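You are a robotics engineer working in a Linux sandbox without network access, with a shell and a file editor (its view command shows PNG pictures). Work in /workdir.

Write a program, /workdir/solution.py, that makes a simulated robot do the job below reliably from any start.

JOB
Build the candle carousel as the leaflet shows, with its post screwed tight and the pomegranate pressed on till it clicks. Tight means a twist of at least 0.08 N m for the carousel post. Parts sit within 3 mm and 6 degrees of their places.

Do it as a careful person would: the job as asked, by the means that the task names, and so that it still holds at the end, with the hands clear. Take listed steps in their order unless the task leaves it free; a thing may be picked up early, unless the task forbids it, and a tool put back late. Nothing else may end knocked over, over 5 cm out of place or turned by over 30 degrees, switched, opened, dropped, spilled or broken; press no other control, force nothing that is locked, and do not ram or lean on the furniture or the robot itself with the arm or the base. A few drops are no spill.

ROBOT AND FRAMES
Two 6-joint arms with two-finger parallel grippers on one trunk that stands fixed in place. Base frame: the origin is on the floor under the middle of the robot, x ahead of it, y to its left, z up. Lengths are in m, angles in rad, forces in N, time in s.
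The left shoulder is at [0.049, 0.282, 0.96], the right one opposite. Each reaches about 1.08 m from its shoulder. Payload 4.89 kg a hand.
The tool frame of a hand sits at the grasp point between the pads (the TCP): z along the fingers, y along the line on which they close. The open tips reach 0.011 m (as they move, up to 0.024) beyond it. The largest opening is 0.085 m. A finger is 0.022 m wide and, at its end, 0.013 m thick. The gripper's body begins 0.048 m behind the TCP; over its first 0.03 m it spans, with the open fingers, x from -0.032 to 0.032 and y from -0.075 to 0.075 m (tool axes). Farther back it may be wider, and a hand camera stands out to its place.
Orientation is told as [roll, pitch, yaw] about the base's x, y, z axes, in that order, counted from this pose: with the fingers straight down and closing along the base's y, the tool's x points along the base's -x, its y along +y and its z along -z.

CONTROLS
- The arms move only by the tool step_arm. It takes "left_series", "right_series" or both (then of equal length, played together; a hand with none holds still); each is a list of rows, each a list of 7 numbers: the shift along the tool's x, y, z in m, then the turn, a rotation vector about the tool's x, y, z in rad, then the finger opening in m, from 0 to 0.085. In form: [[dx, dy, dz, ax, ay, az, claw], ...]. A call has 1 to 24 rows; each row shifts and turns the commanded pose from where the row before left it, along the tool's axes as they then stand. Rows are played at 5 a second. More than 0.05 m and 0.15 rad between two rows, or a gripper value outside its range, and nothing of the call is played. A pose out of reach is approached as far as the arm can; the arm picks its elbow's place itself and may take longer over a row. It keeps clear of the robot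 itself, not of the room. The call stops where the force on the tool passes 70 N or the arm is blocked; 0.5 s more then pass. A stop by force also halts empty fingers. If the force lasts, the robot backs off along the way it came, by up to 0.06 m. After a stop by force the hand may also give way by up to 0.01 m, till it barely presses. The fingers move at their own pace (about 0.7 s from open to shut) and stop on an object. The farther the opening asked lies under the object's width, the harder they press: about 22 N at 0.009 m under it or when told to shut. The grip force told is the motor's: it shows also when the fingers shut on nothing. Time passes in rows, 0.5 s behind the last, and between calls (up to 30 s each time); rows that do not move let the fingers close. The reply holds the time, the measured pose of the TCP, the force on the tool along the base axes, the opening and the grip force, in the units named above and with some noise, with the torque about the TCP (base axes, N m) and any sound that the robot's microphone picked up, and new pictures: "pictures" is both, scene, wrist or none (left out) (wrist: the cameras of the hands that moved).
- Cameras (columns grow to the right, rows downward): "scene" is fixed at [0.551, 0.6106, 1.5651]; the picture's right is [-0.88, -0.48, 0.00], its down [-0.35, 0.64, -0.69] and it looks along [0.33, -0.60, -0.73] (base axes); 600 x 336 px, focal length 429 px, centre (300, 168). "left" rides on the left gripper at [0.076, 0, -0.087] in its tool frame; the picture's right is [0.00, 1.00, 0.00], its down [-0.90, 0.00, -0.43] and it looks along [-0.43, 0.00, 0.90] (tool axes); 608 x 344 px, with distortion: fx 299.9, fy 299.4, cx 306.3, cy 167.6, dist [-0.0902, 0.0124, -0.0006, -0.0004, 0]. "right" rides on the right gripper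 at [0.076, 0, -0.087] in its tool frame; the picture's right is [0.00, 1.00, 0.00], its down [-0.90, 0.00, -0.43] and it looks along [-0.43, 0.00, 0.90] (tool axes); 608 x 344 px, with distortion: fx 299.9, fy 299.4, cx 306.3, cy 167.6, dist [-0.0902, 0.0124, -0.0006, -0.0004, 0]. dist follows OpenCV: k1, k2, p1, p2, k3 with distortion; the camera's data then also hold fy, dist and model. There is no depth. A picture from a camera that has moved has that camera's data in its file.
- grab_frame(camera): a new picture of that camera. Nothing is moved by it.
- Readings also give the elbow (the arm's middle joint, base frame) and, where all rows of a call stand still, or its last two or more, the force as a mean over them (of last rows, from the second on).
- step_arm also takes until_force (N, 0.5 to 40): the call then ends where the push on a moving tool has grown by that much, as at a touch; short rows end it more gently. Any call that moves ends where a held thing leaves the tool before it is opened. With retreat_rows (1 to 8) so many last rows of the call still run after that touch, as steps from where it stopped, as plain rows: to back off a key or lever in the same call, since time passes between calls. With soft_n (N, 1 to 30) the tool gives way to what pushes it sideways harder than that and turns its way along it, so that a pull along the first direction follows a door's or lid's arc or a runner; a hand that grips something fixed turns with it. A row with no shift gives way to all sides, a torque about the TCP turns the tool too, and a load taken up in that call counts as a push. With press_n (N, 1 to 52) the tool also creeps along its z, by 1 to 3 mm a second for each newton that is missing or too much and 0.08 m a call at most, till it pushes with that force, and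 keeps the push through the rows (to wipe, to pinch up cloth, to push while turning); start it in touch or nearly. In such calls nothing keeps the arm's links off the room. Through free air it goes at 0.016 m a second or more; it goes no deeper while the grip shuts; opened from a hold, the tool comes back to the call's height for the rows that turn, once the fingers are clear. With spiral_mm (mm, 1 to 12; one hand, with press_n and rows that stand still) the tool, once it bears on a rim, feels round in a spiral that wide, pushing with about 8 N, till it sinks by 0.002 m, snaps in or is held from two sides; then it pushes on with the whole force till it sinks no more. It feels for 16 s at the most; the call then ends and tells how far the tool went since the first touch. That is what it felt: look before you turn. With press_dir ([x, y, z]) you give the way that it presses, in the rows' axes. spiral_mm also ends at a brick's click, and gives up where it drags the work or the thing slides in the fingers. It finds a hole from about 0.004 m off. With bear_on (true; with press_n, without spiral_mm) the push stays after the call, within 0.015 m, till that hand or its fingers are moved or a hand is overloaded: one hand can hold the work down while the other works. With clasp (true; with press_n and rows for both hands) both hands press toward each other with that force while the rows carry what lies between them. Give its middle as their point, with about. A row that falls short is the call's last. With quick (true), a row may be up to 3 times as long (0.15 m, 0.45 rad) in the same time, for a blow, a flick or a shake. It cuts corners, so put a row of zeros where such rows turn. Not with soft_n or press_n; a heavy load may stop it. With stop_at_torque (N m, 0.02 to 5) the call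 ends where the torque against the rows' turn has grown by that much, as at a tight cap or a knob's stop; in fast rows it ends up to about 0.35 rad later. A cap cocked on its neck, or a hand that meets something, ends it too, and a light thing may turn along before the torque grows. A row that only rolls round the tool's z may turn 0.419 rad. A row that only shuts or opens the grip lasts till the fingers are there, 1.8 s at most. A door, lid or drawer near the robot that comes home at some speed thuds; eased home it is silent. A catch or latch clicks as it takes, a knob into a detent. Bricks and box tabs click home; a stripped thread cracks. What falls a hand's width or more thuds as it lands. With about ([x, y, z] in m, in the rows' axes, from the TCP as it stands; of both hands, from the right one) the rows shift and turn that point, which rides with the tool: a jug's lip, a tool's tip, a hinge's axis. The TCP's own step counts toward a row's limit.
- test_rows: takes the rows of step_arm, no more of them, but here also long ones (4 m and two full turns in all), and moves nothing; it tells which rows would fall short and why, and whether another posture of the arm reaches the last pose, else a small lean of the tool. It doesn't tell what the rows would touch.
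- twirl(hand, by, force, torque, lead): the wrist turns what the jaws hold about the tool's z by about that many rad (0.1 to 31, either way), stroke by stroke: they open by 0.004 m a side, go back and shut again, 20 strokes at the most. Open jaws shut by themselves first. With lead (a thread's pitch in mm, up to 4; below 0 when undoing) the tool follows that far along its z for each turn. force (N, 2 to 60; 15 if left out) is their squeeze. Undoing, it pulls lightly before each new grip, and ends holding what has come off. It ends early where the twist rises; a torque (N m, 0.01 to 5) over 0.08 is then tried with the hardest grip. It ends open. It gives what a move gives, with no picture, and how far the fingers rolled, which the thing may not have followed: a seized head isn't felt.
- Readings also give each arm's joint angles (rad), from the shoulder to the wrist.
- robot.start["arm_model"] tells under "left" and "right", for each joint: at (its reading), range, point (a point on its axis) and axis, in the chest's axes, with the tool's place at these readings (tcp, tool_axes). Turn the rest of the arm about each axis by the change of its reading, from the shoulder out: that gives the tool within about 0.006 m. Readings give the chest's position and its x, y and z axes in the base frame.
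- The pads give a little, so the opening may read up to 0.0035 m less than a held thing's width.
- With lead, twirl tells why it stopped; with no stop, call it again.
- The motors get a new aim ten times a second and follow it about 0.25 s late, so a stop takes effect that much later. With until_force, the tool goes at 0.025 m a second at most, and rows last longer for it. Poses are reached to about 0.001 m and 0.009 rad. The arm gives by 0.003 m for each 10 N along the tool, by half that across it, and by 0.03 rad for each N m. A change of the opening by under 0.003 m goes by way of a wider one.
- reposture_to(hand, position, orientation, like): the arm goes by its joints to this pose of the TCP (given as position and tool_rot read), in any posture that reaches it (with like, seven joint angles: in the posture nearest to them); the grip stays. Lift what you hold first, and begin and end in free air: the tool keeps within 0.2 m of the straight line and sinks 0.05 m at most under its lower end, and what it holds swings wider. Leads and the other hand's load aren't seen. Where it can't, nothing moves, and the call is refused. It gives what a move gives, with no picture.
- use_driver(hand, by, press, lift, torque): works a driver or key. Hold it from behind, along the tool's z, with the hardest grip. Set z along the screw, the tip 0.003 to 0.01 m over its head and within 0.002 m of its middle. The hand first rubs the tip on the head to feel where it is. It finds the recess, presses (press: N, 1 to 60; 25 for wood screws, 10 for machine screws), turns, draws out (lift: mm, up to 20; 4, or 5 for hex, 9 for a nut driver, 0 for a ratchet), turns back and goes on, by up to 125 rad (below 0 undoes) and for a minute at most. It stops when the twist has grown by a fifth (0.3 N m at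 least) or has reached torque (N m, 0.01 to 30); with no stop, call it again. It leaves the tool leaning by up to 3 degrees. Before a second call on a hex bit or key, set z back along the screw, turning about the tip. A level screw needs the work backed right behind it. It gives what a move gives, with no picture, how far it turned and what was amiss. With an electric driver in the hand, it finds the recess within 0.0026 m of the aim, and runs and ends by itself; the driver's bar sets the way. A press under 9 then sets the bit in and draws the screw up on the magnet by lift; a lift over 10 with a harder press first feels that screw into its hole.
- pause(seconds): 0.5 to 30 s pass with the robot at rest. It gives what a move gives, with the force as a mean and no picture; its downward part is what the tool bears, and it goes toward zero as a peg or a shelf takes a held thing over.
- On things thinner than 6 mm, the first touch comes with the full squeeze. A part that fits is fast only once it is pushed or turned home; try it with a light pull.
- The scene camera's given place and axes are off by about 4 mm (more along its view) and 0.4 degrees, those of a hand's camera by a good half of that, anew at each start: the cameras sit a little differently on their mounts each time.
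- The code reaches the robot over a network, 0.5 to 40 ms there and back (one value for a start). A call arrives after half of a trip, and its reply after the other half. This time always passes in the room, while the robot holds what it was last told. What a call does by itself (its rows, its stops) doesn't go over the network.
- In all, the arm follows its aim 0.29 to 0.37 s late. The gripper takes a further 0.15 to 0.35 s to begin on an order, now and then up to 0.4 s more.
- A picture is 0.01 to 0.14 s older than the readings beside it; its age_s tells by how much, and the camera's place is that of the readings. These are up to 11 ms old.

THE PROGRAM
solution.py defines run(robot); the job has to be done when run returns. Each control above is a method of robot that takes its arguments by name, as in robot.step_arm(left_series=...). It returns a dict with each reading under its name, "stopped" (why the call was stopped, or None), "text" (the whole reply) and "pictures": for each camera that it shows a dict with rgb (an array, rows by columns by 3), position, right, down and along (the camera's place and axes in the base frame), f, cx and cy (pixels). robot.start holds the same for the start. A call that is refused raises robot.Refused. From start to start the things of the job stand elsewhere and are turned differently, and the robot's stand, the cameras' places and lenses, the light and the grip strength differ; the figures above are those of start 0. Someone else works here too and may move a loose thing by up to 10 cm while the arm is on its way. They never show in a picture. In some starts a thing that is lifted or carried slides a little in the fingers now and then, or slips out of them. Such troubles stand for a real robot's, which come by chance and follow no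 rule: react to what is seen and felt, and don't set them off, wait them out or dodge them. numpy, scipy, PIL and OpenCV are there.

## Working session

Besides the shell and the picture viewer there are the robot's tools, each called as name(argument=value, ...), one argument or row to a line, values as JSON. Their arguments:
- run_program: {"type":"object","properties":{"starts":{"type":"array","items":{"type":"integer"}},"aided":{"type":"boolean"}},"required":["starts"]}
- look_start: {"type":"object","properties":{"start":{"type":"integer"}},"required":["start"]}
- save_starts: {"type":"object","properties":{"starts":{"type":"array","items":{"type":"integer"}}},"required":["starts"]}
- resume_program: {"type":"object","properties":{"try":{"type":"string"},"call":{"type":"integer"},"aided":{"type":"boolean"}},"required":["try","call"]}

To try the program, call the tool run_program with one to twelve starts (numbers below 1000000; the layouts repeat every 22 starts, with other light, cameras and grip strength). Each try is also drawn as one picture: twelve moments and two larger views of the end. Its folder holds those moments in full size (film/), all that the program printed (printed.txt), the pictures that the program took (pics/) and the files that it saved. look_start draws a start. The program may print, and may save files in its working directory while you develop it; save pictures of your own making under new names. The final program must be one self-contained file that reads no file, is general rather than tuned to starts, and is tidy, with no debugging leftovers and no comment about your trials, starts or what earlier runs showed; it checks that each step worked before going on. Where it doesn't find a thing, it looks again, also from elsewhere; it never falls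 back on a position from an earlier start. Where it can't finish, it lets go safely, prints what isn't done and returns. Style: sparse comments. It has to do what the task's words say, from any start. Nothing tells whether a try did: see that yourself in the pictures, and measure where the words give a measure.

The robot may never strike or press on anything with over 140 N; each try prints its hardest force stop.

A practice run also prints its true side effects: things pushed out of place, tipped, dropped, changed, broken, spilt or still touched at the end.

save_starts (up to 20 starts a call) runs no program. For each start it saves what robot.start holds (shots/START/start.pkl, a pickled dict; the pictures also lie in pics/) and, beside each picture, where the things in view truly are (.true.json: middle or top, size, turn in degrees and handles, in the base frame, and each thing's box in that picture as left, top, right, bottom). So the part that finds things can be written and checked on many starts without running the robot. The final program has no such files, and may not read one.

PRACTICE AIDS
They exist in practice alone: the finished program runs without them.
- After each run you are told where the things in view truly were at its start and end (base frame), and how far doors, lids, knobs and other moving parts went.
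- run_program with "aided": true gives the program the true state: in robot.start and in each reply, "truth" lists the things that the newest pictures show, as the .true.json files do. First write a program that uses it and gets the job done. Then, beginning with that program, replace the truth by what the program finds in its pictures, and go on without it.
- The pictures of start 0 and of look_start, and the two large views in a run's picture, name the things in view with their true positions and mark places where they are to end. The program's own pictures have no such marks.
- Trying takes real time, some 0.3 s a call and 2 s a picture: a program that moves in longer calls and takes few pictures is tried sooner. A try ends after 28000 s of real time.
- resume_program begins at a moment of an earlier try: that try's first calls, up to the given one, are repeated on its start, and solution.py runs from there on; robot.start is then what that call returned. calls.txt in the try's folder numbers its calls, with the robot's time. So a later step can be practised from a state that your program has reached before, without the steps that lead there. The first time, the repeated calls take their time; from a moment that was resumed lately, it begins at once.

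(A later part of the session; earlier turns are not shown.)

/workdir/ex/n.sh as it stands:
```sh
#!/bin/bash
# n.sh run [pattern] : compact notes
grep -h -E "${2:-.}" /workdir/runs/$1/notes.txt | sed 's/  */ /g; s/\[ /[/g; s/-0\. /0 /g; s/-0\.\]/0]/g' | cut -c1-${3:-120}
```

```bash
cd /workdir; cat src/i_job.py
```

```text
# ---------------------------------------------------------------- the job

SURVEY = ((-0.07, 0.3), (0.15, 0.31), (0.15, 0.1), (-0.07, 0.1))
HOPS = ((0, 0), (0, 1), (0, -1), (1, 0), (-1, 0), (0, 2), (0, -2), (1, 1), (-1, -1), (1, -1), (-1, 1), (2, 0), (-2, 0))
TIGHT = 0.12
TRIES = 5
PATIENCE = 30
MOST_STEPS = 200


class NoWay(Trouble):
    """No free way leads there; nothing has moved."""


class Job:
    def __init__(self, robot):
        readings = dict(robot.start)
        self.world = World()
        self.arms = [Arm(robot, hand, readings, self.world) for hand in HANDS]

    # ---- getting about

    def other(self, arm):
        return self.arms[arm is self.arms[0]]

    def space(self, arm, *without, now=False):
        other = self.other(arm)
        return Space(self.world, arm, other, other.T if now else other.rest, without)

    def way(self, arm, goals):
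        space = self.space(arm, now=True)
        for margin, goal in itertools.product((0.018, 0.008, 0.003), goals):
            rows = space.route(goal, arm.claw, arm.load, margin)
            if rows:
                return rows
        raise NoWay(f"no free way for the {arm.hand} hand")

    def park(self, arm):
        if arm.busy:
            arm.go(self.way(arm, [arm.rest]))
            arm.busy = False

    def travel(self, arm, goals):
        """Goes to the first goal that can be reached and gives the picture from there."""
        self.park(self.other(arm))
        return arm.look(self.way(arm, goals))

    def inspect(self, point, distance, used=(), arms=()):
        """A picture of a point from a place not used yet, or None."""
        arms = arms or [arm for arm in self.arms if arm.held] or self.arms
        for arm in sorted(arms, key=lambda arm: np.linalg.norm(arm.base - point) - 0.1 * arm.busy):
            sights = list(itertools.islice(self.space(arm).viewpoints(point, distance, used), 5))
            if sights:
                with contextlib.suppress(NoWay):
                    return self.travel(arm, sights)
        return None

    # ---- finding the parts

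    def survey(self):
        world, views = self.world, [arm.view() for arm in self.arms]
        for arm, view in zip(self.arms, views):
            arm.calibrate([view])
        while not world.find_board(views):
            if len(views) > 4:
                raise Trouble("the mat wasn't found")
            views += [arm.look(arm.line(raised(arm.aim, 0.04) @ turn(0.15 * Y))) for arm in self.arms]
        world.find_leaflet(views)
        close = []
        for arm, first in zip(self.arms[::-1], views[1::-1]):
            own = [self.inspect(apply(world.board, (x, y * arm.side, 0)), 0.36, arms=[arm]) for x, y in SURVEY]
            own = [view for view in own if view]
            arm.calibrate([first, *own])
            close += own
        world.find_board(close or views)
        world.find_leaflet(views + close)
        world.search_all(views + close)
        self.look_around([spot for view in close for spot in world.oddities(view)])

    def look_around(self, hints):
        """Looks for the missing parts: at the hints and at odd patches, each from two sides, then all over the desk."""
        world, views, aims = self.world, [], []
        spots = apply(world.board, grid((0.1, -0.08, 0), (0.2, 0.45), 0.17).reshape(-1, 3))
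        spots += RNG.normal(0, (0.02, 0.02, 0), spots.shape)
        spots = sorted(spots, key=lambda spot: min((np.linalg.norm(spot - hint) for hint in hints), default=0))
        while spots and world.lacking() and len(aims) < 40:
            hints = [hint for hint in hints if sum(np.linalg.norm(hint - aim) < 0.04 for aim in aims) < 2]
            aims.append(hints[0] if hints else spots.pop(0))
            view = self.inspect(aims[-1], max(0.24 if hints else 0.32, 0.19 + world.unknown_height), views)
            if view:
                views.append(view)
                world.search_all(views[-2:], blanks=len(views) > 1)
                hints = world.oddities(view) + hints
        world.last_seen = None

    def find_foot(self):
        """Looks for the foot anew; what is built on it has gone along with it."""
        world, foot = self.world, self.world.foot
        view = self.inspect(foot.centre, 0.4)
        if view and world.track(foot, [view]):
            return
        world.forget(foot)
        try:
            self.look_around([world.last_seen])
        finally:
            for found in world.all(FOOTS):
                world.things.remove(found)
                world.move(foot, min(found.T @ SPINS[::45], key=lambda T: gap(T, foot.T)[1]))
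            world.things.append(foot)

    # ---- taking a part

    def options(self, thing, direct):
        """Ways to take a part, for its seat or else to lay it down better, as (cost, arm, grips, number, tool pose)."""
        kind, found = thing.kind, []
        for arm, grips in itertools.product(self.arms, [kind.grips] if direct else [kind.grips, *kind.spares]):
            cost, tools = self.space(arm, thing).rate_picks(thing, grips)
            which = np.flatnonzero(cost < np.inf)
            if not direct:
                lean = np.arccos(np.clip(-kind.rests[:, 2] @ grips.after[:, :3, 2].T, -1, 1)).min(0)
                cost += 5 * np.maximum(lean - STEEPEST, 0)
            elif len(which):
                space = self.space(arm, thing, self.world.base(kind))
                cost[which] += space.rate_seats(kind, grips.after[which])[0].min(1)
            found += [(cost[k] + thing.tried[arm.hand, grips, k] - 0.2 * arm.busy, arm, grips, k, tools[k])
                      for k in which if cost[k] < np.inf]
        return sorted(found, key=itemgetter(0))

    def fetch(self, kind):
        """Takes a loose part, by choice the nearest to the foot; one that can't go straight to a seat is shifted."""
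        loose = [thing for thing in self.world.all(kind) if not thing.base]
        pressed = kind is not FINIALS or any("snap" in arm.heard for arm in self.arms)
        if pressed and any(map(self.world.claim, loose)):
            return
        loose.sort(key=lambda thing: np.linalg.norm(thing.centre - self.world.foot.centre))
        plans = sorted(itertools.product(loose, (True, False)), key=lambda plan: plan[0].tries if plan[1] else 2.5)
        for thing, direct in plans:
            for _, arm, grips, k, tool in self.options(thing, direct)[:8]:
                try:
                    if self.take(arm, thing, grips, k, tool):
                        thing.tries = 0 if direct else TRIES
                    return
                except NoWay:
                    thing.tried[arm.hand, grips, k] += 3
        raise Trouble(f"no grip suits a {kind.name}")

    def take(self, arm, thing, grips, k, tool):
        """Takes a part, unless the picture from above it shows that the plan needs making anew."""
        arm.claw, arm.grips, name = grips.opening, grips, thing.kind.name
        if not self.world.update(self.travel(arm, [backed(tool, HOVER)]), thing):
            return False
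        thing.tried[arm.hand, grips, k] += 1
        thing.tries += 1
        tool = min(spun(thing.kind, thing.T[None], 360)[0] @ grips.before[k], key=lambda T: gap(T, tool)[1])
        touched = arm.touches(arm.line(backed(tool, 0.03), 0.005), 4) or arm.settle(tool, 0.0008, -tool[:3, 2])
        if touched and gap(arm.T, tool)[0] > 0.002:
            arm.withdraw()
            raise Trouble(f"the fingers met something on their way to a {name}")
        arm.set_claw(grips.width - 0.01)
        width = arm.width
        if arm.empty() or width > grips.width + 0.005:
            arm.set_claw(grips.opening)
            arm.withdraw()
            raise Trouble(f"the fingers closed to {width / MM:.1f} mm on a {name}")
        error = inv(arm.T) @ tool
        error = pose(error[:3, 3] * (1, 0, 1), rot(rotvec(error[:3, :3]) * Y))
        arm.held, thing.held = thing, error @ inv(grips.after[k]) @ grips.before[k] @ inv(tool) @ thing.T
        if arm.feel(way_out(thing), 12):
            arm.let_go(0.006)
            raise Trouble(f"a {name} is stuck")
        arm.go(self.space(arm).lift())
        return True

    def lay_down(self, arm):
        thing, tool = arm.held, self.space(arm).resting_place()
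        if tool is None:
            raise Trouble(f"there is no room to lay the {thing.kind.name} down")
        self.travel(arm, [raised(tool, 0.04)])
        arm.feel(-0.047 * Z, 2, 0.003)
        thing.tries, thing.tried = 0, collections.Counter()
        self.world.refit(thing, [arm.let_go(DROP_MARGIN)])

    # ---- putting it in its place

    def sight_load(self, arm, view, felt=False):
        """Measures how the part has slid and swung between the pads; with `felt`, its height is known from a touch."""
        thing, across = arm.held, arm.T[:3, 1]
        kind, axes = thing.kind, np.c_[np.cross(across, Z), across, Z]
        sway, sink = 0.03 if kind is FINIALS else 0.002, 0.0003 if felt else 0.004
        loose = spread((0.004, 0.0004, sink), (sway, 0.15, sway), axes)

        def attempt(start, doubt, favour, reach=np.inf):
            T, share, count = fit(thing.shape, start, [view], (), doubt, (10, 6, 4, 2.5, 2, 2))
            return favour * share * count * np.exp(-(gap(T, start)[0] / reach) ** 2), T, share

        tried = [attempt(thing.T, loose, 1), attempt(climb(kind, thing.T[None], [view], loose), loose, 0.9)]
        if kind is not VANES:
            tried += [attempt(thing.T, spread((0.0005, 0.0004, sink), 1e-5, axes), 1.2),
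                      attempt(thing.T, spread((0.002, 0.0004, 1e-5), 1e-5, axes), 1.5, np.inf if felt else 0.0025)]
        _, T, share = max(tried, key=itemgetter(0))
        if share < 0.5 * kind.par:
            raise Trouble(f"the {kind.name} isn't seen where the fingers should hold it")
        thing.T, thing.held = T, inv(arm.T) @ T
        view.block((thing.shape, T))

    def look_past(self, arm, tool, aside):
        """Pictures from both sides of a tool pose, where hand and load don't hide what lies under it."""
        views, heights = [], np.array([0.03, 0.045, 0.06, 0.09])
        for T in sorted(tool @ pose([aside * Y, -aside * Y]), key=lambda T: gap(T, arm.aim)[0]):
            goals = np.vstack([raised(P, heights) for P in blend(tool, T, (1, 0.6))])
            goals = goals[self.space(arm).clearance(goals, arm.claw, arm.load) > 0.01]
            views.append(self.travel(arm, [*goals[:3], raised(tool, 0.03)]))
            self.sight_load(arm, views[-1])
        return views

    def deliver(self, arm):
        thing, world = arm.held, self.world
        kind, joint, base = thing.kind, thing.kind.joint, world.base(thing.kind)
        thing.tries += 1
        cost, tools = self.space(arm, base).rate_seats(kind, inv(thing.held)[None])
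        if cost.min() == np.inf:
            thing.tries = TRIES
            raise Trouble(f"the {kind.name} can't be put in as it is held")
        number, tool = world.free_seats(kind)[cost.argmin()], tools[0, cost.argmin()]
        if not world.track(base, self.look_past(arm, raised(tool, joint.depth), 0.04 + 0.01 * thing.tries)):
            if thing.tries > 1:
                self.find_foot()
            raise Trouble(f"the {base.kind.name} isn't seen where it was")
        seat = base.T @ joint.seats[number]
        home = thing.tool_for(seat, tool)
        if np.greater(gap(home, tool), (0.008, 0.15)).any():
            return
        self.sight_load(arm, self.travel(arm, raised(home, joint.depth + np.array([0.03, 0.05]))))
        if not self.insert(arm, seat):
            thing.tries += 2
            arm.go(arm.line(raised(arm.aim, 0.03)))
            raise Trouble(f"the {kind.name} didn't go in")
        thing.base, thing.seat, thing.fast, thing.tries = base, number, kind is not POSTS, 0
        self.verify(thing, arm.let_go(0.006))

    def insert(self, arm, seat):
        """Lowers the held part into its seat; if it lands on the rim, it is lifted, seen anew and tried aside."""
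        thing, kind, joint, axis = arm.held, arm.held.kind, arm.held.kind.joint, seat[:3, 2]
        end, hops, arm.heard = PEG * (kind is VANES), list(HOPS), ""

        def height():
            return apply(thing.T, end)[2] - apply(seat, end)[2]

        for _ in HOPS:
            before, home = thing.held, thing.tool_for(seat, arm.aim)
            above = pose(seat[:3, :3] @ np.r_[hops.pop(0) * joint.play, joint.depth + 0.002]) @ home
            if not arm.settle(above, 0.00035, axis, apply(thing.held, end)):
                arm.feel(-0.0055 * axis, 2, 0.001)
            if height() < joint.depth - 0.0012:
                arm.feel(-(height() + 0.002 + 0.0003 * joint.push) * axis, joint.push, 0.0015)
            if "snap" in arm.heard if kind is FINIALS else height() < 0.0024 + THREAD * (kind is POSTS):
                return True
            # The rim tells what the camera hardly can: how low the part hangs.
            excess = height() - joint.depth
            if excess > 0.008:
                break
            if excess > 0.001:
                thing.held = inv(arm.T) @ raised(thing.T, -excess)
            view = arm.look(arm.line(raised(arm.aim, 0.005 + max(-excess, 0)), 0.004))
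            self.sight_load(arm, view, felt=excess > 0.001)
            if offset(kind, before, thing.held) > 0.0015:
                hops = list(HOPS)
        return False

    def verify(self, thing, view):
        """Checks that a part sits in its seat, from other places too if in doubt; if not, it counts as loose."""
        world, views = self.world, [view]
        world.move(thing, thing.seated())
        while not world.sits(thing, views[-1]):
            view = self.inspect(thing.centre, 0.2, views) if len(views) < 3 else None
            if not view:
                if max(world.exposed(thing, view) for view in views) > 0.4:
                    self.unseat(thing, views[-1])
                    raise Trouble(f"a {thing.kind.name} doesn't sit in its place")
                return
            views.append(view)

    def unseat(self, thing, view):
        for rider in [other for other in self.world.things if other.base is thing]:
            self.unseat(rider, view)
        thing.base = thing.seat = None
        self.world.refit(thing, [view])

    def screw(self, post):
        world, foot = self.world, post.base
        arm = min(self.arms, key=lambda arm: (not arm.busy, np.linalg.norm(arm.base - foot.centre)))
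        tools = pose(foot.T[:3, 3] + (0.124 + THREAD) * Z, rot(circle(24)[:, None] * Z) @ DOWN)
        tool = tools[np.abs(arm.joints(tools)[0][:, 5]).argmin()]
        arm.claw = POSTS.grips.opening
        view = self.travel(arm, [backed(tool, HOVER)])
        if not world.track(foot, [view]) or np.linalg.norm(foot.T[:2, 3] - tool[:2, 3]) > 0.006:
            self.find_foot()
            raise Trouble("the foot isn't seen where it was")
        post.tries += 1
        if post.tries > 3:
            post.tries = 0
            return self.unseat(post, view)
        tool[:2, 3] = foot.T[:2, 3]
        if arm.touches(arm.line(backed(tool, 0.03), 0.005), 4) or arm.settle(tool, 0.0004):
            arm.withdraw()
            raise Trouble("the fingers met something on their way to the post")
        for _ in range(5):
            stopped = arm.call(arm.robot.twirl, hand=arm.hand, by=12.0, force=15.0, torque=TIGHT, lead=1.0)["stopped"]
            if stopped:
                break
        arm.aim = arm.T
        arm.set_claw(POSTS.grips.opening)
        view = arm.withdraw()
        if "torque asked for" not in (stopped or ""):
            raise Trouble(f"the post isn't tight: {stopped or 'it turns freely'}")
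        world.track(foot, [view])
        post.fast = True
        self.verify(post, view)

    # ---- the whole

    def undone(self):
        return [kind for kind in STEPS if sum(bool(t.base) and t.fast for t in self.world.all(kind)) < kind.count]

    def review(self):
        """Checks all that is built against pictures from two sides."""
        views, foot = [], self.world.foot
        for point in (foot.centre + 0.14 * Z, foot.centre):
            view = self.inspect(point, 0.3, views)
            if view:
                views.append(view)
                for thing in self.world.built():
                    if self.world.exposed(thing, view) > 0.6:
                        self.verify(thing, view)

    def carry(self, arm):
        if arm.held.tries < TRIES and arm.width < arm.grips.width + 0.002:
            self.deliver(arm)
        else:
            self.lay_down(arm)

    def step(self):
        """Does the next thing that is due; tells whether the job is done."""
        world, holding, undone = self.world, [arm for arm in self.arms if arm.held], self.undone()
        if holding:
            self.carry(holding[0])
        elif world.last_seen is not None:
            self.look_around([world.last_seen])
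        elif not undone:
            self.review()
            return True
        elif world.missing(FOOTS) or world.missing(undone[0]) == len(world.free_seats(undone[0])) > 0:
            self.look_around([])
            if world.lacking():
                raise Trouble(f"no {world.lacking()[0].name} was found")
        elif world.free_seats(undone[0]):
            self.fetch(undone[0])
        else:
            self.screw(world.all(POSTS)[0])
        return False

    def build(self):
        self.survey()
        troubles = collections.Counter()
        for _ in range(MOST_STEPS):
            try:
                if self.step():
                    return
            except Trouble as trouble:
                print(trouble)
                troubles[str(trouble)] += 1
                if sum(troubles.values()) > PATIENCE or troubles[str(trouble)] > PATIENCE / 3:
                    return

    def finish(self):
        """Lays down what the hands still hold and takes them out of the way."""
        for arm in sorted(self.arms, key=lambda arm: not arm.held):
            with contextlib.suppress(Trouble):
                if arm.held:
                    self.lay_down(arm)
            with contextlib.suppress(Trouble):
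                if arm.held:
                    arm.feel(-0.4 * Z, 2)
                    arm.let_go(DROP_MARGIN)
            with contextlib.suppress(Trouble):
                if self.world.board is not None:
                    self.park(arm)


def run(robot):
    job = Job(robot)
    try:
        job.build()
    except Trouble as trouble:
        print(trouble)
    job.finish()
    undone = ", ".join(kind.name for kind in job.undone())
    print(f"Not done: {undone}." if undone else "The carousel is built.")
```

```bash
cd /workdir; cat src/d_kinds.py; ex/n.sh 025_start0 . 150 | head -70
```

```text
# ---------------------------------------------------------------- grips, seats and sorts of parts

OVERHAND = rot(np.pi * X)
SPINS = turn(circle(180)[:, None] * Z)
SIGHTS = np.array([rot(2.4 * k * Z) @ (np.sqrt(1 - z * z), 0, z) for k, z in enumerate(np.linspace(-1, 1, 300))])
VANE_CLOUD = cKDTree(VANE.cloud(3 * MM))
PEG = np.array([0.018, 0, -0.0128])
DROOP = nudge(np.eye(4), VANE.centre, np.array([0, 0, 0, 0, 0.06, 0]))
THREAD = 0.004


class Grips:
    """Ways to take a part at one width: the tool's pose in the part's frame before and after closing, and a cost."""

    def __init__(self, width, margin, *ways):
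        self.width, self.opening = width * MM, min((width + 2 * margin) * MM, OPEN)
        self.before, self.after, self.cost = map(np.array, zip(*itertools.chain(*ways)))

    def narrowed(self):
        """The same grips for tight spots, with the fingers barely open."""
        return Grips(self.width / MM, 2.8, zip(self.before, self.after, self.cost + 1))


def grasp(point, R, width, depth=5, aside=0):
    """The tool's pose with the pads' ends `depth` beyond a point (all in mm)."""
    return pose(np.multiply(point, MM) - R @ (aside * MM, 0, fingertip(width * MM) - depth * MM), R)


def round_grips(width, lowest, pitches, side=np.eye(4)):
    for pitch in np.radians(pitches):
        aside = -5 * np.sign(pitch) * (abs(pitch) > 0.3)
        height = lowest + 5 * np.cos(pitch) + (11 - abs(aside)) * abs(np.sin(pitch))
        T = side @ grasp((0, 0, height), OVERHAND @ rot(pitch * Y), width, aside=aside)
        yield T, T, 0.5 * pitch ** 2


def disc_spares(shape, width, lowest):
    sides = np.eye(4), pose(2 * shape.centre, OVERHAND)
    return [Grips(width, 7, *(round_grips(width, lowest, range(-60, 91, 15), side) for side in sides))]


def stem_grips(height, width, depth, pitches, best=0.0):
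    for pitch in np.radians(pitches):
        T = grasp((0, 0, height), OVERHAND @ rot(pitch * Y), width, depth)
        yield T, T, 0.6 * (pitch - best) ** 2 + 4 / depth


def side_grips(heights, width, depth, lean, aside=0):
    """Grips across the axis of a lying part, the first heights preferred."""
    for (k, height), pitch, sign in itertools.product(enumerate(heights), range(-lean, lean + 1, 15), (1, -1)):
        R = OVERHAND @ rot(sign * np.radians(90 + pitch) * Y)
        T = grasp((0, 0, height), R, width, depth, sign * aside)
        yield T, T, 0.6 * np.radians(pitch) ** 2 + 0.3 * k


def clear_of(cloud, T, opening):
    poses = backed(T, np.array([0, 0.006, 0.012, 0.03]))
    return gripper(round(opening)).clearance(poses, cloud, 0.002).min() > 0.0008


def tab_grips():
    """Grips on a vane's tab that keep clear of the hub; those that come askew right a lying vane as they close."""
    for x, pitch, flip in itertools.product((23, 30), np.radians((-30, -15, 0, 15, 30, 45)), (0, 1)):
        for z in range(8, 18):
            T = grasp((x, 0, z), rot(flip * np.pi * Z) @ OVERHAND @ rot(pitch * Y), 2.5)
            if clear_of(VANE_CLOUD, T, 15) and apply(T, gripper(3).corners)[:, 2].min() > 0.003:
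                for skew in (0, 0.2, 0.4, 0.6):
                    before = nudge(T, 0.013 * Z, np.array([0, 0, 0, skew, 0, 0]))
                    yield before, T, pitch ** 2 + 1.5 * flip + 0.03 * z + 6 * skew ** 2
                break


def all_round(cloud, width, line, points, frame=np.eye(4), cost=0):
    """Grips from all round a closing line that keep clear of the rest of the part."""
    ways = [frame @ grasp(point, align(Y, sign * unit(line)) @ rot(pitch * Y), width)
            for point in points for sign in (1, -1) for pitch in circle(24)]
    return Grips(width, 6, [(T, T, cost) for T in ways if clear_of(cloud, T, width + 12)])


class Joint:
    """Where a sort of part sits on its base; how deep it goes in, its play at the mouth and its slack once in (mm)."""

    def __init__(self, base, seats, depth, play, slack, push):
        self.base, self.seats, self.push = base, seats, push
        self.depth, self.play, self.slack = depth * MM, np.multiply(play, MM), slack * MM


class Kind:
    """A sort of part. `rests` are the (roll, pitch) in which it is handy, `falls` others in which it may lie.

    A `patch` (colour, least and most mm2) or a `disc` (radius, thickness) betrays it; `twins` are moves that leave it
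    looking much the same; `par` is how well a picture usually bears it out. `spares` are grips to shift it with."""

    def __init__(self, name, shape, count, par, rests=((0, 0),), falls=(), patch=None, disc=None, twins=(),
                 joint=None, grips=None, spares=()):
        self.name, self.shape, self.count, self.par = name, shape, count, par
        self.patch, self.disc, self.twins = patch, disc, twins
        self.joint, self.grips, self.spares = joint, grips, [*spares, *(spare.narrowed() for spare in spares)]
        self.lies = Rotation.from_euler("xy", [*rests, *falls], degrees=True).as_matrix()
        self.rests = self.lies[:len(rests)]
        self.cloud = shape.cloud(max(3 * MM, shape.radius / 18))
        self.points, normals, self.colours = shape.samples(30)
        facing = []
        for eye in shape.centre + 0.3 * SIGHTS:
            rays = self.points - eye
            seen = shape.cast(eye, unit(rays))[0] > np.linalg.norm(rays, axis=1) - MM
            facing.append(seen * np.abs(dot(unit(rays), normals)))
        self.facing = np.array(facing)


LEAFLETS = Kind("leaflet", LEAFLET, 1, 1)
FOOTS = Kind("foot", FOOT, 1, 0.38, disc=(0.077, 0.018), twins=[SPINS[:45]])
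POSTS = Kind("post", POST, 1, 0.48, [(0, 0), (0, 90)], patch=(WALNUT, 500, 3000),
             joint=Joint(FOOTS, pose([(0, 0, 0)]), 10.4, (1, 1), 5, push=8),
             grips=Grips(16, 10, stem_grips(110, 16, 14, range(-30, 31, 15)),
                         stem_grips(110, 16, 5, (-60, -45, 45, 60))),
             spares=[Grips(16, 8, side_grips((70, 90, 50, 110, 30, 8, 124), 16, 4, 45))])
TEALIGHTS = Kind("tealight", TEALIGHT, 4, 0.85, falls=[(0, 90), (0, 180)], patch=(RED, 60, 1500), disc=(0.019, 0.016),
                 joint=Joint(FOOTS, pose(RINGS), 4, (0.9, 0.9), 2.5, push=5),
                 grips=Grips(38, 7, round_grips(38, 6, (-30, -20, -10, 0, 10, 20, 30, 45, 60))),
                 spares=disc_spares(TEALIGHT, 38, 4))
HUBS = Kind("hub", HUB, 1, 0.82, falls=[(0, 90), (0, 180)], disc=(0.028, 0.018),
            twins=[SPINS[:30], pose(2 * HUB.centre, OVERHAND) @ SPINS[:30]],
            joint=Joint(POSTS, pose([0.125 * Z]), 31.4, (2, 2), 3, push=8),
            grips=Grips(55.5, 7, round_grips(55.5, 4, range(-30, 61, 15))), spares=disc_spares(HUB, 55.5, 4))
VANES = Kind("vane", VANE, 6, 0.77, [(-23, 14), (-23, 14), (-22, 5), (0, 4)],
             falls=[(135, 0), (154, 16), (-81, -15), (-105, -18)],
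             patch=(GREEN, 15, 900), twins=[BLADE @ turn([np.pi * X]) @ inv(BLADE)],
             joint=Joint(HUBS, pose(0.018 * Z, rot(circle(6)[:, None] * Z)), 12.8, (1.3, 0.6), 5, push=5),
             grips=Grips(2.5, 6.25, tab_grips()),
             spares=[all_round(VANE_CLOUD, 2.5, Y, [(18, 0, 13), (30, 0, 15), (43, 0, 15), (18, 0, -7)]),
                     all_round(VANE_CLOUD, 1.7, Z, [(66, 12, 0), (66, -12, 0), (78, 0, 0)], BLADE),
                     all_round(VANE_CLOUD, 37.7, X, [(30.85, 0, 13), (30.85, 0, 15)]),
                     all_round(VANE_CLOUD, 11.9, X, [(17.95, 0, -8)], cost=1),
                     all_round(VANE_CLOUD, 78, X, [(51, 0, 4.6)], cost=2)])
FINIALS = Kind("pomegranate", FINIAL, 1, 0.58, [(0, 0), (0, 77)], patch=(RED, 150, 900),
               joint=Joint(HUBS, pose([0.021 * Z]), 10.4, (2, 2), 4, push=10),
               grips=Grips(27, 7, stem_grips(33.7, 27, 8, range(-60, 61, 15), -0.3)),
               spares=[Grips(27, 7, *(stem_grips(33.7, 27, depth, range(-135, 136, 15)) for depth in (8, 2.5))),
                       all_round(cKDTree(FINIAL.corners), 53.2, (0.22, 0, 1), [(1, 0, 26.3)], cost=2),
                       Grips(13, 5, side_grips((5,), 13, 3, 30, -4))])
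STEPS = (POSTS, TEALIGHTS, HUBS, VANES, FINIALS)


def spun(kind, T, count=24):
    """For each of a stack of poses, those that are as good for a part of this kind."""
    return T[:, None] @ turn(circle(1 if kind is VANES else count)[:, None] * Z)


def offset(kind, A, B):
    """How far a part's ends lie apart between two poses; a round part's turn about its axis doesn't count."""
    ends = kind.shape.corners if kind is VANES else kind.shape.corners * Z
    return np.linalg.norm(apply(A, ends) - apply(B, ends), axis=1).max()


class Thing:
    """A part at a pose: loose, `held` (its pose in the tool's frame), or in seat number `seat` of `base`.

    `tries` counts the attempts at its next step, `tried` those with each grip."""

    def __init__(self, kind, T, merit=0.0):
        self.kind, self.shape, self.T, self.merit = kind, kind.shape, T, merit
        self.base = self.seat = self.held = None
        self.fast = False
        self.tries = 0
        self.tried = collections.Counter()

    @property
    def centre(self):
        return apply(self.T, self.shape.centre)

    def tool_for(self, T, near):
        """Of the tool poses that bring the held part to a pose, the one turned most like `near`."""
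        tools = spun(self.kind, T[None], 360)[0] @ inv(self.held)
        return tools[dot(tools[:, :3, :3], near[:3, :3]).sum(1).argmax()]

    def seated(self):
        """Its pose if it sits as it should, turned about its axis as it is now."""
        seat = raised(self.base.T @ self.kind.joint.seats[self.seat], THREAD * (not self.fast))
        if self.kind is VANES:
            return seat @ DROOP
        return pose(seat[:3, 3], align(self.T[:3, 2], seat[:3, 2]) @ self.T[:3, :3])
[10] take post [0.945 -0.02 0.817] tilt 0 left set 0 grip 0 pitch -30 skew 0.0 lean 30
[11] refit post True offset 0.4 tilt 0
[20] LET GO post [0.799, 0.0263, 0.9165]
[22] PRINT a post slipped out of the fingers
[22] look_around ['post'] 1
[23] found post [0.87 -0.022 0.768] tilt 105 merit 1.47
[23] take post [0.87 -0.022 0.768] tilt 105 right set 1 grip 8 pitch 105 skew 0.0 lean 5
[25] refit post True offset 41.5 tilt 90
[25] take post [0.877 -0.024 0.747] tilt 90 right set 1 grip 22 pitch 105 skew 0.0 lean 15
[26] refit post True offset 30.0 tilt 103
[26] take post [0.877 -0.026 0.759] tilt 103 right set 1 grip 24 pitch 120 skew 0.0 lean 17
[27] refit post True offset 1.0 tilt 102
[33] lay_down post
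[38] refit post False offset 0.0 tilt 90
[38] look_around ['post'] 1
[39] found post [0.774 -0.15 0.747] tilt 90 merit 0.97
[39] take post [0.774 -0.15 0.747] tilt 90 right set 1 grip 6 pitch 90 skew 0.0 lean 4
[41] refit post True offset 1.1 tilt 90
[46] lay_down post
[50] refit post True offset 4.8 tilt 90
[50] take post [0.744 -0.133 0.747] tilt 90 right set 1 grip 6 pitch 90 skew 0.0 lean 2
[51] refit post True offset 0.2 tilt 90
[57] lay_down post
[61] refit post True offset 3.0 tilt 90
[61] take post [0.746 -0.136 0.747] tilt 90 right set 1 grip 6 pitch 90 skew 0.0 lean 0
[62] refit post True offset 0.2 tilt 90
[70] lay_down post
[74] refit post True offset 2.0 tilt 90
[74] take post [0.746 -0.137 0.747] tilt 90 right set 1 grip 6 pitch 90 skew 0.0 lean 0
[75] refit post True offset 0.1 tilt 90
[81] lay_down post
[85] refit post True offset 1.1 tilt 90
[85] take post [0.745 -0.135 0.747] tilt 90 right set 1 grip 6 pitch 90 skew 0.0 lean 0
[86] refit post True offset 0.1 tilt 90
[92] lay_down post
[96] refit post True offset 2.0 tilt 90
[96] take post [0.745 -0.137 0.747] tilt 90 right set 1 grip 6 pitch 90 skew 0.0 lean 1
[97] refit post True offset 0.2 tilt 90
[102] lay_down post
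[106] refit post True offset 4.4 tilt 90
[106] take post [0.746 -0.141 0.747] tilt 90 right set 1 grip 6 pitch 90 skew 0.0 lean 1
[107] refit post True offset 1.3 tilt 90
[113] lay_down post
[117] refit post True offset 2.2 tilt 90
[117] take post [0.744 -0.135 0.747] tilt 90 right set 1 grip 6 pitch 90 skew 0.0 lean 0
[118] refit post True offset 0.1 tilt 90
[125] lay_down post
[129] refit post True offset 1.2 tilt 90
[129] take post [0.745 -0.137 0.747] tilt 90 right set 1 grip 6 pitch 90 skew 0.0 lean 1
[130] refit post True offset 0.5 tilt 90
[135] lay_down post
[139] refit post True offset 2.8 tilt 90
[139] take post [0.744 -0.136 0.747] tilt 90 right set 1 grip 6 pitch 90 skew 0.0 lean 0
[140] refit post True offset 0.3 tilt 90
[147] lay_down post
[151] refit post True offset 2.3 tilt 90
[151] take post [0.745 -0.135 0.747] tilt 90 right set 1 grip 6 pitch 90 skew 0.0 lean 0
[152] refit post True offset 0.2 tilt 90
[158] lay_down post
[162] refit post False offset 0.0 tilt 90
[162] look_around ['post'] 1
[164] found post [0.775 -0.123 0.747] tilt 90 merit 1.40
[164] take post [0.775 -0.123 0.747] tilt 90 left set 1 grip 34 pitch 90 skew 0.0 lean 4
[166] refit post True offset 0.8 tilt 90
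[173] lay_down post
[177] refit post False offset 0.0 tilt 90
[177] look_around ['post'] 1
[179] found post [0.744 -0.127 0.747] tilt 90 merit 1.41
[179] take post [0.744 -0.127 0.747] tilt 90 left set 1 grip 6 pitch 90 skew 0.0 lean 3
[181] refit post True offset 0.7 tilt 90
```

```bash
cd /workdir; cat src/c_parts.py; cat ex/lj.py; cat ex/mc.py; ls runs/025_start0 | head -30
```

```text
# ---------------------------------------------------------------- the robot's hand and the parts

PIXEL = np.array([-0.5, -0.5])
OPEN = 0.085
CAMERA = pose((0.076, 0, -0.087), rot(-0.445 * Y) @ rot(np.pi / 2 * Z))
PAD_BIAS = pose((0, -0.16 * MM, -0.29 * MM), rot(-0.0012 * X))


def fingertip(width):
    """How far the tips reach beyond the TCP."""
    return np.sqrt(0.0572 ** 2 - (width / 2 - 0.0054) ** 2) - 0.0325


@functools.lru_cache(None)
def gripper(millimetres, corner=0.1):
    h, tip = millimetres / 2, fingertip(millimetres * MM) / MM
    root, arc = tip - 37.5, corner * (heading(circle(12)[:4])[:, :2] - 1)
    pad = [(-11, root), (11, root)] + [(s * (11 + x), tip + y) for x, y in arc for s in (1, -1)]
    finger = [(h + 6.5, root), (h + 13, root), (h + 13, tip - 11), (h + 10.5, tip - 7.3), (h + 6.5, tip - 7.3)]
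    knuckle = [(h + 1, tip - 38), (h + 12, tip - 37), (h + 33, tip - 46), (h + 33, tip - 57), (h + 1, tip - 52)]
    link = [(h + 1, tip - 46), (h + 15, tip - 46), (22, -78), (5, -78)]
    side = [(prism(pad, h, h + 1.4, 1), BLACK), (prism(pad, h + 1.4, h + 6.5, 1), METAL),
            (prism(finger, -7.3, 7.3, 0), BLACK), (prism(knuckle, -14, 14, 0), OTHER), (prism(link, -20, 20, 0), OTHER),
            (box(-15, 15, 58, 76, -98, -33), OTHER), (box(-15, 15, 30, 70, -98, -72), OTHER)]
    return Shape(side + [(corners * (1, -1, 1), colour) for corners, colour in side] + [
        (lathe((32, -62), (43, -80), (43, -200), sides=10), OTHER), (box(-62, -30, -20, 20, -150, -92), OTHER),
        (apply(CAMERA, box(-17, 17, -17, 17, -34, 2)), OTHER), (box(30, 90, -10, 10, -140, -105), OTHER)])


def blade(radius, inset):
    a = np.linspace(-1, 1, 9) * np.radians(17.93)
    outline = [(31.33 + inset, s * (10.18 - inset)) for s in (1, -1)] + list(
        zip(radius * np.cos(a), (radius - 3 * inset) * np.sin(a)))
    return apply(BLADE, prism(outline, inset - 0.87, 0.87 - inset))


BLADE = pose((0, 0, 4.6 * MM), rot(np.radians(22.2) * X))
TAB = [(12, 0), (33, 0), (49.7, 4.6), (49.7, 15.5), (45.2, 20), (16.5, 20), (12, 15.5)]
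PIP = np.array([(-2.8, 0), (0.2, 1.2), (1.6, 1), (2.3, 0), (1.6, -1), (0.2, -1.2)])
PIPS = [(65.9, 0), (63.2, 0.169), (63.2, -0.169), (47.8, 0.109), (47.8, -0.109)]
VANE = Shape([(prism(TAB, -1.25, 1.25, 1), WOOD), (box(12, 23.9, -1.25, 1.25, -12.8, 0.01), WOOD),
              (blade(78.78, 0), RED), (blade(83.55, 0.01), WHITE), (blade(90, 0.02), GREEN)]
             + [(apply(BLADE @ turn(a * Z), prism(PIP + (r, 0), 0.8, 0.9)), DARK) for r, a in PIPS])
HUB = Shape([(lathe((27.75, 0), (27.75, 18)), WOOD), (lathe((2.75, -0.01), (2.75, 18.01), sides=10), DARK, 0)]
            + [(box(11.6, 24.4, -1.9, 1.9, 4, 18.01) @ rot(a * Z).T, DARK, 0) for a in circle(6)])
POST = Shape([(lathe((7.9, 1), (7.9, 124), sides=20), WALNUT), (lathe((8, 0), (8, 14), sides=20), BRASS),
              (lathe((8, 122.3), (8, 125), sides=20), BRASS),
              (lathe((2.4, 124), (2.4, 153), (0.5, 156.4), sides=10), METAL)])
TEALIGHT = Shape([(lathe((19, 0), (18.4, 16)), MIRROR), (lathe((18.3, 15.9), (18.41, 16.02)), RED)])
BALL = np.linspace(-1.35, 1.35, 10)
FINIAL = Shape([(lathe(*zip(13.9 * np.cos(BALL) ** 0.9, 33.85 + 12.5 * np.sin(BALL)), sides=20), RED),
                (lathe((6.45, 0), (6.55, 9), (4.6, 23), sides=16), BRASS),
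                (lathe((2.5, 44), (4.35, 52.1), sides=8), RED)])
RINGS = 51 * MM * heading(circle(4) + np.pi / 4)
FOOT = Shape([(lathe((77, -14), (77, -2.2), (75, 0), sides=48), WHITE), (lathe((3, -1), (3, 10.4), sides=10), BRASS)]
             + [(lathe((23, -1), (23, 4), sides=24) + c, BRASS) for c in RINGS]
             + [(lathe((19.8, -2), (19.8, 4.01), sides=24) + c, BRASS, 2 + k) for k, c in enumerate(RINGS)]
             + [(lathe((40, -18), (40, -13), sides=6), WHITE)])
FIXTURES = [(box(-119.6, 39.4, s * 180 - 12.8, s * 180 + 12.8, -1, 18.4), WOOD) for s in (1, -1)] + [
    (box(90.8, 128.9, -19.2, 19.2, -1, 25), WOOD)]
RACKS = Shape(FIXTURES)
BOARD = Shape([(box(-155.1, 155.1, -350.2, 350.2, -1.7, -0.7), MAT)] + FIXTURES)
LEAFLET = Shape([(prism([(0, 0), (193, 0), (120, 265)], -210, 210, 1), WHITE)])

from dev import *
ALLGRIPS=[g for k in STEPS for g in (k.grips,*k.spares)]
def getjob(run,n):
    S=state(run,n); read=S['read']; job=Job.__new__(Job); job.__dict__.update(S['rest']); W=job.world=getworld(run,n); job.arms=[]
    for d in S['arms']:
        a=Arm(None,d['hand'],read,W); a.__dict__.update({k:v for k,v in d.items() if k not in('robot','readings','world')}); a.held=None if a.held is None else W.things[a.held]; a.grips=None if a.grips is None else ALLGRIPS[a.grips] if run[:3]>'023' else a.held and a.held.kind.grips; job.arms.append(a)
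    return job
# Monte Carlo: where a part may land after a slip, is there a grip (and a way to it)?
from lj import *
import re
def held_states(runs):
    out=collections.defaultdict(list)
    for run in runs:
        for f in glob.glob('/workdir/runs/%s/state*.pkl'%run):
            n=int(re.findall(r'state(\d+)',f)[0]); S=pickle.load(open(f,'rb'))
            for d in S['arms']:
                if d['held'] is not None: out[S['world']['things'][d['held']]['kind']].append((run,n))
    return {k:sorted(v) for k,v in out.items()}
def overlap(W,t,T):
    P=apply(T,t.kind.cloud)
    for shape,Q in [(RACKS,W.board)]+[(o.shape,o.T) for o in W.things if o is not t]:
        if np.linalg.norm(apply(Q,shape.centre)-P.mean(0))<shape.radius+t.shape.radius and shape.distance(apply(inv(Q),P)).min()<-0.0003: return True
    return False
def rest(W,t,xy,R,floor=None):
    c=np.r_[xy,0.]; low=((t.shape.corners-t.shape.centre)@R[2]).min()
    c[2]=(W.floor(c) if floor is None else floor)-low+0.0004; return pose(c-R@t.shape.centre,R)
def sample(job,rng):
    arm=[a for a in job.arms if a.held][0]; t=arm.held; W=job.world; k=t.kind
    start=t.centre.copy(); arm.held=None; t.held=None; t.tries=0
    for _ in range(500):
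        u=rng.uniform(); xy=(start+(W.foot.centre-start)*u)[:2]+rng.normal(0,0.03,2)
        lies=k.lies[1:] if k in (POSTS,FINIALS) else k.lies
        R=rot(rng.uniform(0,7)*Z)@lies[rng.integers(len(lies))]
        T=rest(W,t,xy,R)
        if overlap(W,t,T) or W.inward(np.r_[xy,0],0.02).any() or (k is FINIALS and T[2,3]>W.foot.T[2,3] and rng.uniform()<0.85): continue
        rolls=k is not VANES and abs(R[2,2])<0.5
        d=heading(np.array(rng.uniform(0,7)))[:2]
        for s in range(int(rng.uniform(0,0.12 if rolls else 0.03)/0.002)):
            T2=rest(W,t,xy+0.002*d,R)
            if T2[2,3]>T[2,3]+0.002 or overlap(W,t,T2) or W.inward(np.r_[xy+0.002*d,0],0.02).any(): break
            T,xy=T2,xy+0.002*d
        t.T=T; break
    for a in job.arms: a.aim=a.rest; a.busy=False
    return t
def feasible(job,t):
    for direct in (True,False):
        if job.options(t,direct): return 'direct' if direct else 'spare'
    return 'none'
if __name__=='__main__':
    runs=[r for r in sorted(os.listdir('/workdir/runs')) if r[:4] in('022_','023_') and r!='023_start54']
    H=held_states(runs); N=int(sys.argv[1]); 
    for name in sys.argv[2:]:
        res=collections.Counter(); bad=[]; t0=time.time()
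        for i in range(N):
            rng=np.random.default_rng(i); run,n=H[name][rng.integers(len(H[name]))]
            job=getjob(run,n); t=sample(job,rng); r=feasible(job,t); res[r]+=1
            if r=='none':
                d=t.centre-job.world.foot.T[:3,3]; bad.append('%d:r%.0f z%.0f tilt%.0f'%(i,1e3*np.hypot(*d[:2]),1e3*d[2],np.degrees(between(t.T[:3,2],Z))))
        print(name,dict(res),'%.1fs each'%((time.time()-t0)/N),'; '.join(bad),flush=True)
calls.txt
events.pkl
film
film.png
moves.txt
notes.txt
pics
printed.txt
solution.py
state10.pkl
state1001.pkl
state1005.pkl
state1006.pkl
state1012.pkl
state1016.pkl
state102.pkl
state1023.pkl
state1028.pkl
state106.pkl
state113.pkl
state117.pkl
state125.pkl
state129.pkl
state135.pkl
state139.pkl
state147.pkl
state151.pkl
state158.pkl
state162.pkl
state164.pkl
```

```bash
cd /workdir; cat src/g_arm.py; cat ex/dev.py; cat make.sh
```

```text
# ---------------------------------------------------------------- arms

UPPER_ARM, FOREARM, OFFSET, WRIST, TOOL = 0.425, 0.392, 0.134, 0.1, 0.242
LINK_RADIUS = 0.058
HOVER = 0.055
DOWN = np.diag([-1.0, 1.0, -1.0])


class Trouble(Exception):
    """A step didn't go as planned; the text says what was seen or felt."""


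class Arm:
    def __init__(self, robot, hand, readings, world):
        self.robot, self.hand, self.readings, self.world = robot, hand, readings, world
        self.side = 1 if hand == "left" else -1
        chest = pose(readings["chest position"], np.array(readings["chest axes"]).T)
        self.base = apply(chest, readings["arm_model"][hand]["point"][0])
        self.rest = pose(self.base + (0.38, -self.side * OFFSET, 0.12), DOWN)
        self.aim = self.T
        self.claw = OPEN
        self.camera = CAMERA
        self.held = self.grips = None
        self.busy = True
        self.heard = ""

    @property
    def T(self):
        R = Rotation.from_euler("xyz", self.readings[self.hand + "_tool_rot"]).as_matrix()
        return pose(self.readings[self.hand + "_position"], R @ DOWN)

    @property
    def width(self):
        return self.readings[self.hand + "_gripper_width"]

    @property
    def load(self):
        return self.held and (self.held.shape, self.held.held)

    def joints(self, T):
        """Joint angles for tool poses, and their room to the limits (below 0: out of reach, from 1: ample)."""
        x, z = T[..., :3, 0], T[..., :3, 2]
        wrist = T[..., :3, 3] - TOOL * z - self.base
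        swing = np.arctan2(wrist[..., 1], wrist[..., 0]) + self.side * np.arcsin(
            OFFSET / np.maximum(np.hypot(wrist[..., 0], wrist[..., 1]), OFFSET))
        u, v = heading(swing), heading(swing + np.pi / 2)
        a = unit(np.cross(z, v))
        ahead, up = dot(wrist - WRIST * a, u), (wrist - WRIST * a)[..., 2]
        reach = np.hypot(ahead, up)
        elbow = np.arccos(np.clip((reach ** 2 - UPPER_ARM ** 2 - FOREARM ** 2) / (2 * UPPER_ARM * FOREARM), -1, 1))
        shoulder = np.arctan2(ahead, up) - np.arctan2(FOREARM * np.sin(elbow), UPPER_ARM + FOREARM * np.cos(elbow))
        pitch, lean = np.arctan2(-a[..., 2], dot(a, u)), np.arcsin(np.clip(dot(z, v), -1, 1))
        roll = np.arctan2(dot(x, np.cross(z, a)), -dot(x, a))
        room = np.min([(0.808 - reach) / 0.03, (reach - 0.22) / 0.05, (3.0 - np.abs(roll)) / 0.25,
                       (1.2 - np.abs(lean)) / 0.3, (1.5 - np.abs(pitch)) / 0.3], axis=0)
        return np.stack([swing, shoulder, elbow, pitch, lean, roll], -1), room

    def skeleton(self, q):
        """Tool poses for joint angles, with the centres of balls that fill forearm and wrist."""
        swing, shoulder, elbow, pitch, lean, roll = np.moveaxis(q[..., None], -2, 0)
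        u, v = heading(swing[..., 0]), heading(swing[..., 0] + np.pi / 2)
        bend = self.base + UPPER_ARM * (np.sin(shoulder) * u + np.cos(shoulder) * Z)
        end = bend + FOREARM * (np.sin(shoulder + elbow) * u + np.cos(shoulder + elbow) * Z)
        a = np.cos(pitch) * u - np.sin(pitch) * Z
        z = np.cos(lean) * np.cross(v, a) + np.sin(lean) * v
        x = np.sin(roll) * np.cross(z, a) - np.cos(roll) * a
        inner = end - self.side * OFFSET * v
        wrist = inner + WRIST * a
        balls = [*np.linspace(bend, end, 7), (end + inner) / 2, inner, (inner + wrist) / 2, wrist]
        return pose(wrist + TOOL * z, np.stack([x, np.cross(z, x), z], -1)), np.stack(balls, -2)

    def call(self, control, **arguments):
        self.busy = True
        try:
            reply = control(**arguments)
        except self.robot.Refused as refusal:
            raise Trouble(f"the robot refused: {refusal}") from refusal
        self.readings.update(reply)
        if self.held:
            self.held.T = self.T @ self.held.held
        self.heard += "".join(line for line in reply["text"].splitlines() if line.startswith("heard"))
        return reply

    def play(self, poses, picture=False, **options):
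        """Plays one row for each pose; tells why it was stopped, or None."""
        steps = inv(np.array([self.aim, *poses[:-1]])) @ np.array(poses)
        rows = [[*map(float, step[:3, 3]), *map(float, rotvec(step[:3, :3])), float(self.claw)] for step in steps]
        for first in range(0, len(rows), 24):
            if picture and first + 24 >= len(rows):
                options["pictures"] = "wrist"
            series = {self.hand + "_series": rows[first:first + 24]}
            stopped = self.call(self.robot.step_arm, **series, **options)["stopped"]
            self.aim = self.on_path([self.aim, *poses[first:first + 24]]) if stopped else poses[first:first + 24][-1]
            if self.held and self.empty():
                thing, self.held = self.held, None
                self.world.forget(thing)
                self.set_claw(self.grips.width + 0.006)
                raise Trouble(f"a {thing.kind.name} slipped out of the fingers")
            if stopped:
                break
        return stopped

    def on_path(self, path):
        """After a stop the commanded pose lies on the path, as far along as the tool got."""
        fine = np.vstack([blend(a, b, np.linspace(0, 1, 40)) for a, b in zip(path, path[1:])])
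        nearest = fine[np.linalg.norm(fine[:, :3, 3] - self.T[:3, 3], axis=1).argmin()]
        return nearest if np.less(gap(nearest, self.T), (0.003, 0.02)).all() else self.T

    def line(self, T, step=0.02, start=None):
        start = self.aim if start is None else start
        distance, angle = gap(start, T)
        count = int(max(distance / step, angle / 0.1)) + 1
        return list(blend(start, T, np.arange(1, count + 1) / count))

    def go(self, poses, picture=False):
        """Plays rows to their end; a hand that lags is waited for, one that has drifted is led back."""
        goal = poses[-1]
        for waited in range(3):
            stopped = self.play(poses, picture)
            if stopped:
                raise Trouble(f"the {self.hand} hand didn't get there: {stopped}")
            if np.less(gap(self.T, goal), (0.006, 0.04)).all():
                return
            if waited:
                self.aim = self.T
            poses = self.line(goal) + [goal] * 3
        raise Trouble(f"the {self.hand} hand fell short")

    def settle(self, T, within, axis=Z, tip=0 * Z):
        """Eases down `axis` onto a pose till the point `tip` of the tool is on its line; tells whether it touched."""
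        start = pose(0.003 * axis) @ T
        for _ in range(4):
            if self.touches(self.line(start, 0.005) + self.line(T, 0.0012, start), 3):
                return True
            if np.linalg.norm(np.cross(apply(self.T, tip) - apply(T, tip), axis)) < within:
                break
            self.aim = blend(self.aim, self.T, [0.5])[0]
        return False

    def touches(self, poses, force):
        """Moves till the push has grown by `force`; tells whether it did."""
        stopped = self.play(poses, until_force=force)
        if stopped and "as much as was asked" not in stopped:
            raise Trouble(stopped)
        return bool(stopped)

    def feel(self, shift, force, step=0.004):
        return self.touches(self.line(pose(shift) @ self.aim, step), force)

    def set_claw(self, width):
        self.claw = float(np.clip(width, 0, OPEN))
        self.play([self.aim] * 2)

    def empty(self):
        return self.width < self.grips.width - min(0.0045, self.grips.width / 2)

    def view(self):
        """The picture that came with the last move."""
        cover = [(gripper(round(self.width / MM)), self.T)]
        return View(self.readings["pictures"][self.hand], self.T @ self.camera, cover)

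    def look(self, poses):
        """Plays rows and gives a picture from the hand at rest."""
        self.go([*poses, poses[-1], poses[-1]], picture=True)
        if gap(self.T, self.aim)[0] > 0.0015:
            self.aim = pose(self.T[:3, 3], self.aim[:3, :3])
        return self.view()

    def withdraw(self):
        return self.look(self.line(backed(self.aim, HOVER), 0.012))

    def let_go(self, margin):
        """Opens the fingers by a margin and draws them back; gives the picture from there."""
        thing, self.held = self.held, None
        thing.held = None
        self.set_claw(self.grips.width + margin)
        return self.withdraw()

    def calibrate(self, views):
        """Finds the camera's true seat from where its pictures show the open fingers."""
        bare, fits = [copy.copy(view) for view in views], []
        for view in bare:
            view.T, view.cover = CAMERA, []
        for shift in (CAMERA[:3, 3] - self.camera[:3, 3], *RNG.normal(0, 0.0035, (30, 3))):
            fits.append(fit(gripper(85.2, 5.1), pose(shift), bare, (), spread(0.005, 0.003), (14, 10, 6, 3, 2, 2)))
            if fits[-1][1] > 0.85:
                break
        T, share, _ = max(fits, key=itemgetter(1))
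        if share > 0.7:
            camera = inv(T) @ CAMERA @ PAD_BIAS
            for view in views:
                view.T = view.T @ inv(self.camera) @ camera
            self.camera = camera

import sys,pickle,glob,time,json,os
os.environ.setdefault('OPENBLAS_NUM_THREADS','1')
sys.path.insert(0,'/workdir')
for _f in sorted(glob.glob('/workdir/src/[a-y]_*.py')): exec(compile(open(_f).read(),_f,'exec'))
from mont import mont
np.set_printoptions(precision=3,suppress=True,linewidth=170)
def given(pic):
    u,_,v=np.linalg.svd(np.array([pic[k] for k in ("right","down","along")]).T); return pose(pic["position"],u@v)
def toolpose(read,h): return pose(read[h+'_position'],Rotation.from_euler('xyz',read[h+'_tool_rot']).as_matrix()@np.diag([-1.,1,-1]))
def dots(im,view,shape,T,zoom=1,org=(0,0),cover=(),reach=2,size=16,step=3.0):
    m=match_edges(view,shape,T,reach,cover,0,step)
    if m:
        P=view.project(apply(T,m['points'])); r=misfit(m,apply(T,m['points']))
        for p,w,e in zip(P,m['weight'],r):
            cv2.circle(im,tuple((((p-org+0.5)*zoom-0.5)*16).round().astype(int)),size,(255,0,0) if w<0.15 else (0,255,255) if abs(e)>0.6 else (0,255,0),-1,cv2.LINE_AA,4)
def full(view,zoom=1): return cv2.resize(view.rgb[...,::-1].astype(np.uint8),None,fx=zoom,fy=zoom,interpolation=cv2.INTER_CUBIC)
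def draw(view,shape,T,size=170,zoom=3,cover=(),reach=2):
    c=view.project(apply(T,shape.centre)); org=(c-size/2).round()
    im=cv2.resize(cv2.getRectSubPix(view.rgb[...,::-1].astype(np.uint8),(size,size),tuple(org+(size-1)/2)),None,fx=zoom,fy=zoom,interpolation=cv2.INTER_CUBIC)
    dots(im,view,shape,T,zoom,org,cover,reach); return im
def wire(im,view,shape,T,zoom=1,col=(0,255,0)):
    o=apply(inv(T),view.eye); e,t=shape.outline(o,0.003); a,b=shape.corners[e.T]; P=apply(T,a+t*(b-a))
    P=P[((P-view.eye)@view.T[:3,2])>0.01]
    for p in view.project(P):
        if abs(p).max()<2000: cv2.circle(im,tuple(((p+0.5)*zoom).astype(int)),1,col,-1)
def padmount(pics):
    V=[View(p,CAMERA) for p in pics]
    T,q,n=fit(gripper(85.2,5.1),np.eye(4),V,(),spread(0.003,0.003),(14,10,6,3,2,2))
    return inv(T)@CAMERA@PAD_BIAS,q
def load(run):
    L=pickle.load(open(f'/workdir/runs/{run}/log.pkl','rb')); return L
KINDS={k.name:k for k in (FOOTS,*STEPS,LEAFLETS)}
def state(run,n=None):
    ns=sorted(int(f.split('state')[-1][:-4]) for f in glob.glob(f'/workdir/runs/{run}/state*.pkl'))
    k=max([m for m in ns if n is None or m<=n] or ns[:1]); return pickle.load(open(f'/workdir/runs/{run}/state{k}.pkl','rb'))
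def getview(run,n):
    e=pickle.load(open(f'/workdir/runs/{run}/view{n}.pkl','rb')); h=e['cam']; T=toolpose(e['read'],h)
    cam=[a for a in state(run)['arms'] if a['hand']==h][0]['camera']
    v=View(e['pic'],T@cam,[(gripper(round(e['read'][h+'_gripper_width']/MM)),T)]); v.tool=T; v.hand=h; v.n=n; return v
def events(run): return pickle.load(open(f'/workdir/runs/{run}/events.pkl','rb'))
def getworld(run,n):
    S=state(run,n); W=World(); W.__dict__.update(S['world']); W.things=[]
    for d in S['world']['things']:
        t=Thing(KINDS[d['kind']],d['T']); t.__dict__.update({k:v for k,v in d.items() if k not in('kind','shape')}); W.things.append(t)
    for t in W.things: t.base=None if t.base is None else W.things[t.base]
    return W
def diff(A,B,axes=np.eye(4)):
    return 'mm %s deg %s'%(np.round((B[:3,3]-A[:3,3])@axes[:3,:3]*1000,1),np.round(np.degrees(rotvec(B[:3,:3]@A[:3,:3].T)@axes[:3,:3]),1))
#!/bin/bash
# make.sh [final] | make.sh dev [state.pkl] [extra.py]
cd /workdir
python - <<'P'
import glob
open('solution.py','w').write('\n\n\n'.join(open(f).read().strip('\n') for f in sorted(glob.glob('src/[a-y]_*.py')))+'\n')
P
if [ "$1" != final ]; then cat ex/harness.py >> solution.py
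 if [ -n "$2" ] && [ "$2" != - ]; then echo "RESUME='$2'" >> solution.py; fi
 if [ -n "$3" ]; then cat $3 >> solution.py; fi
fi
python -m py_compile solution.py
```

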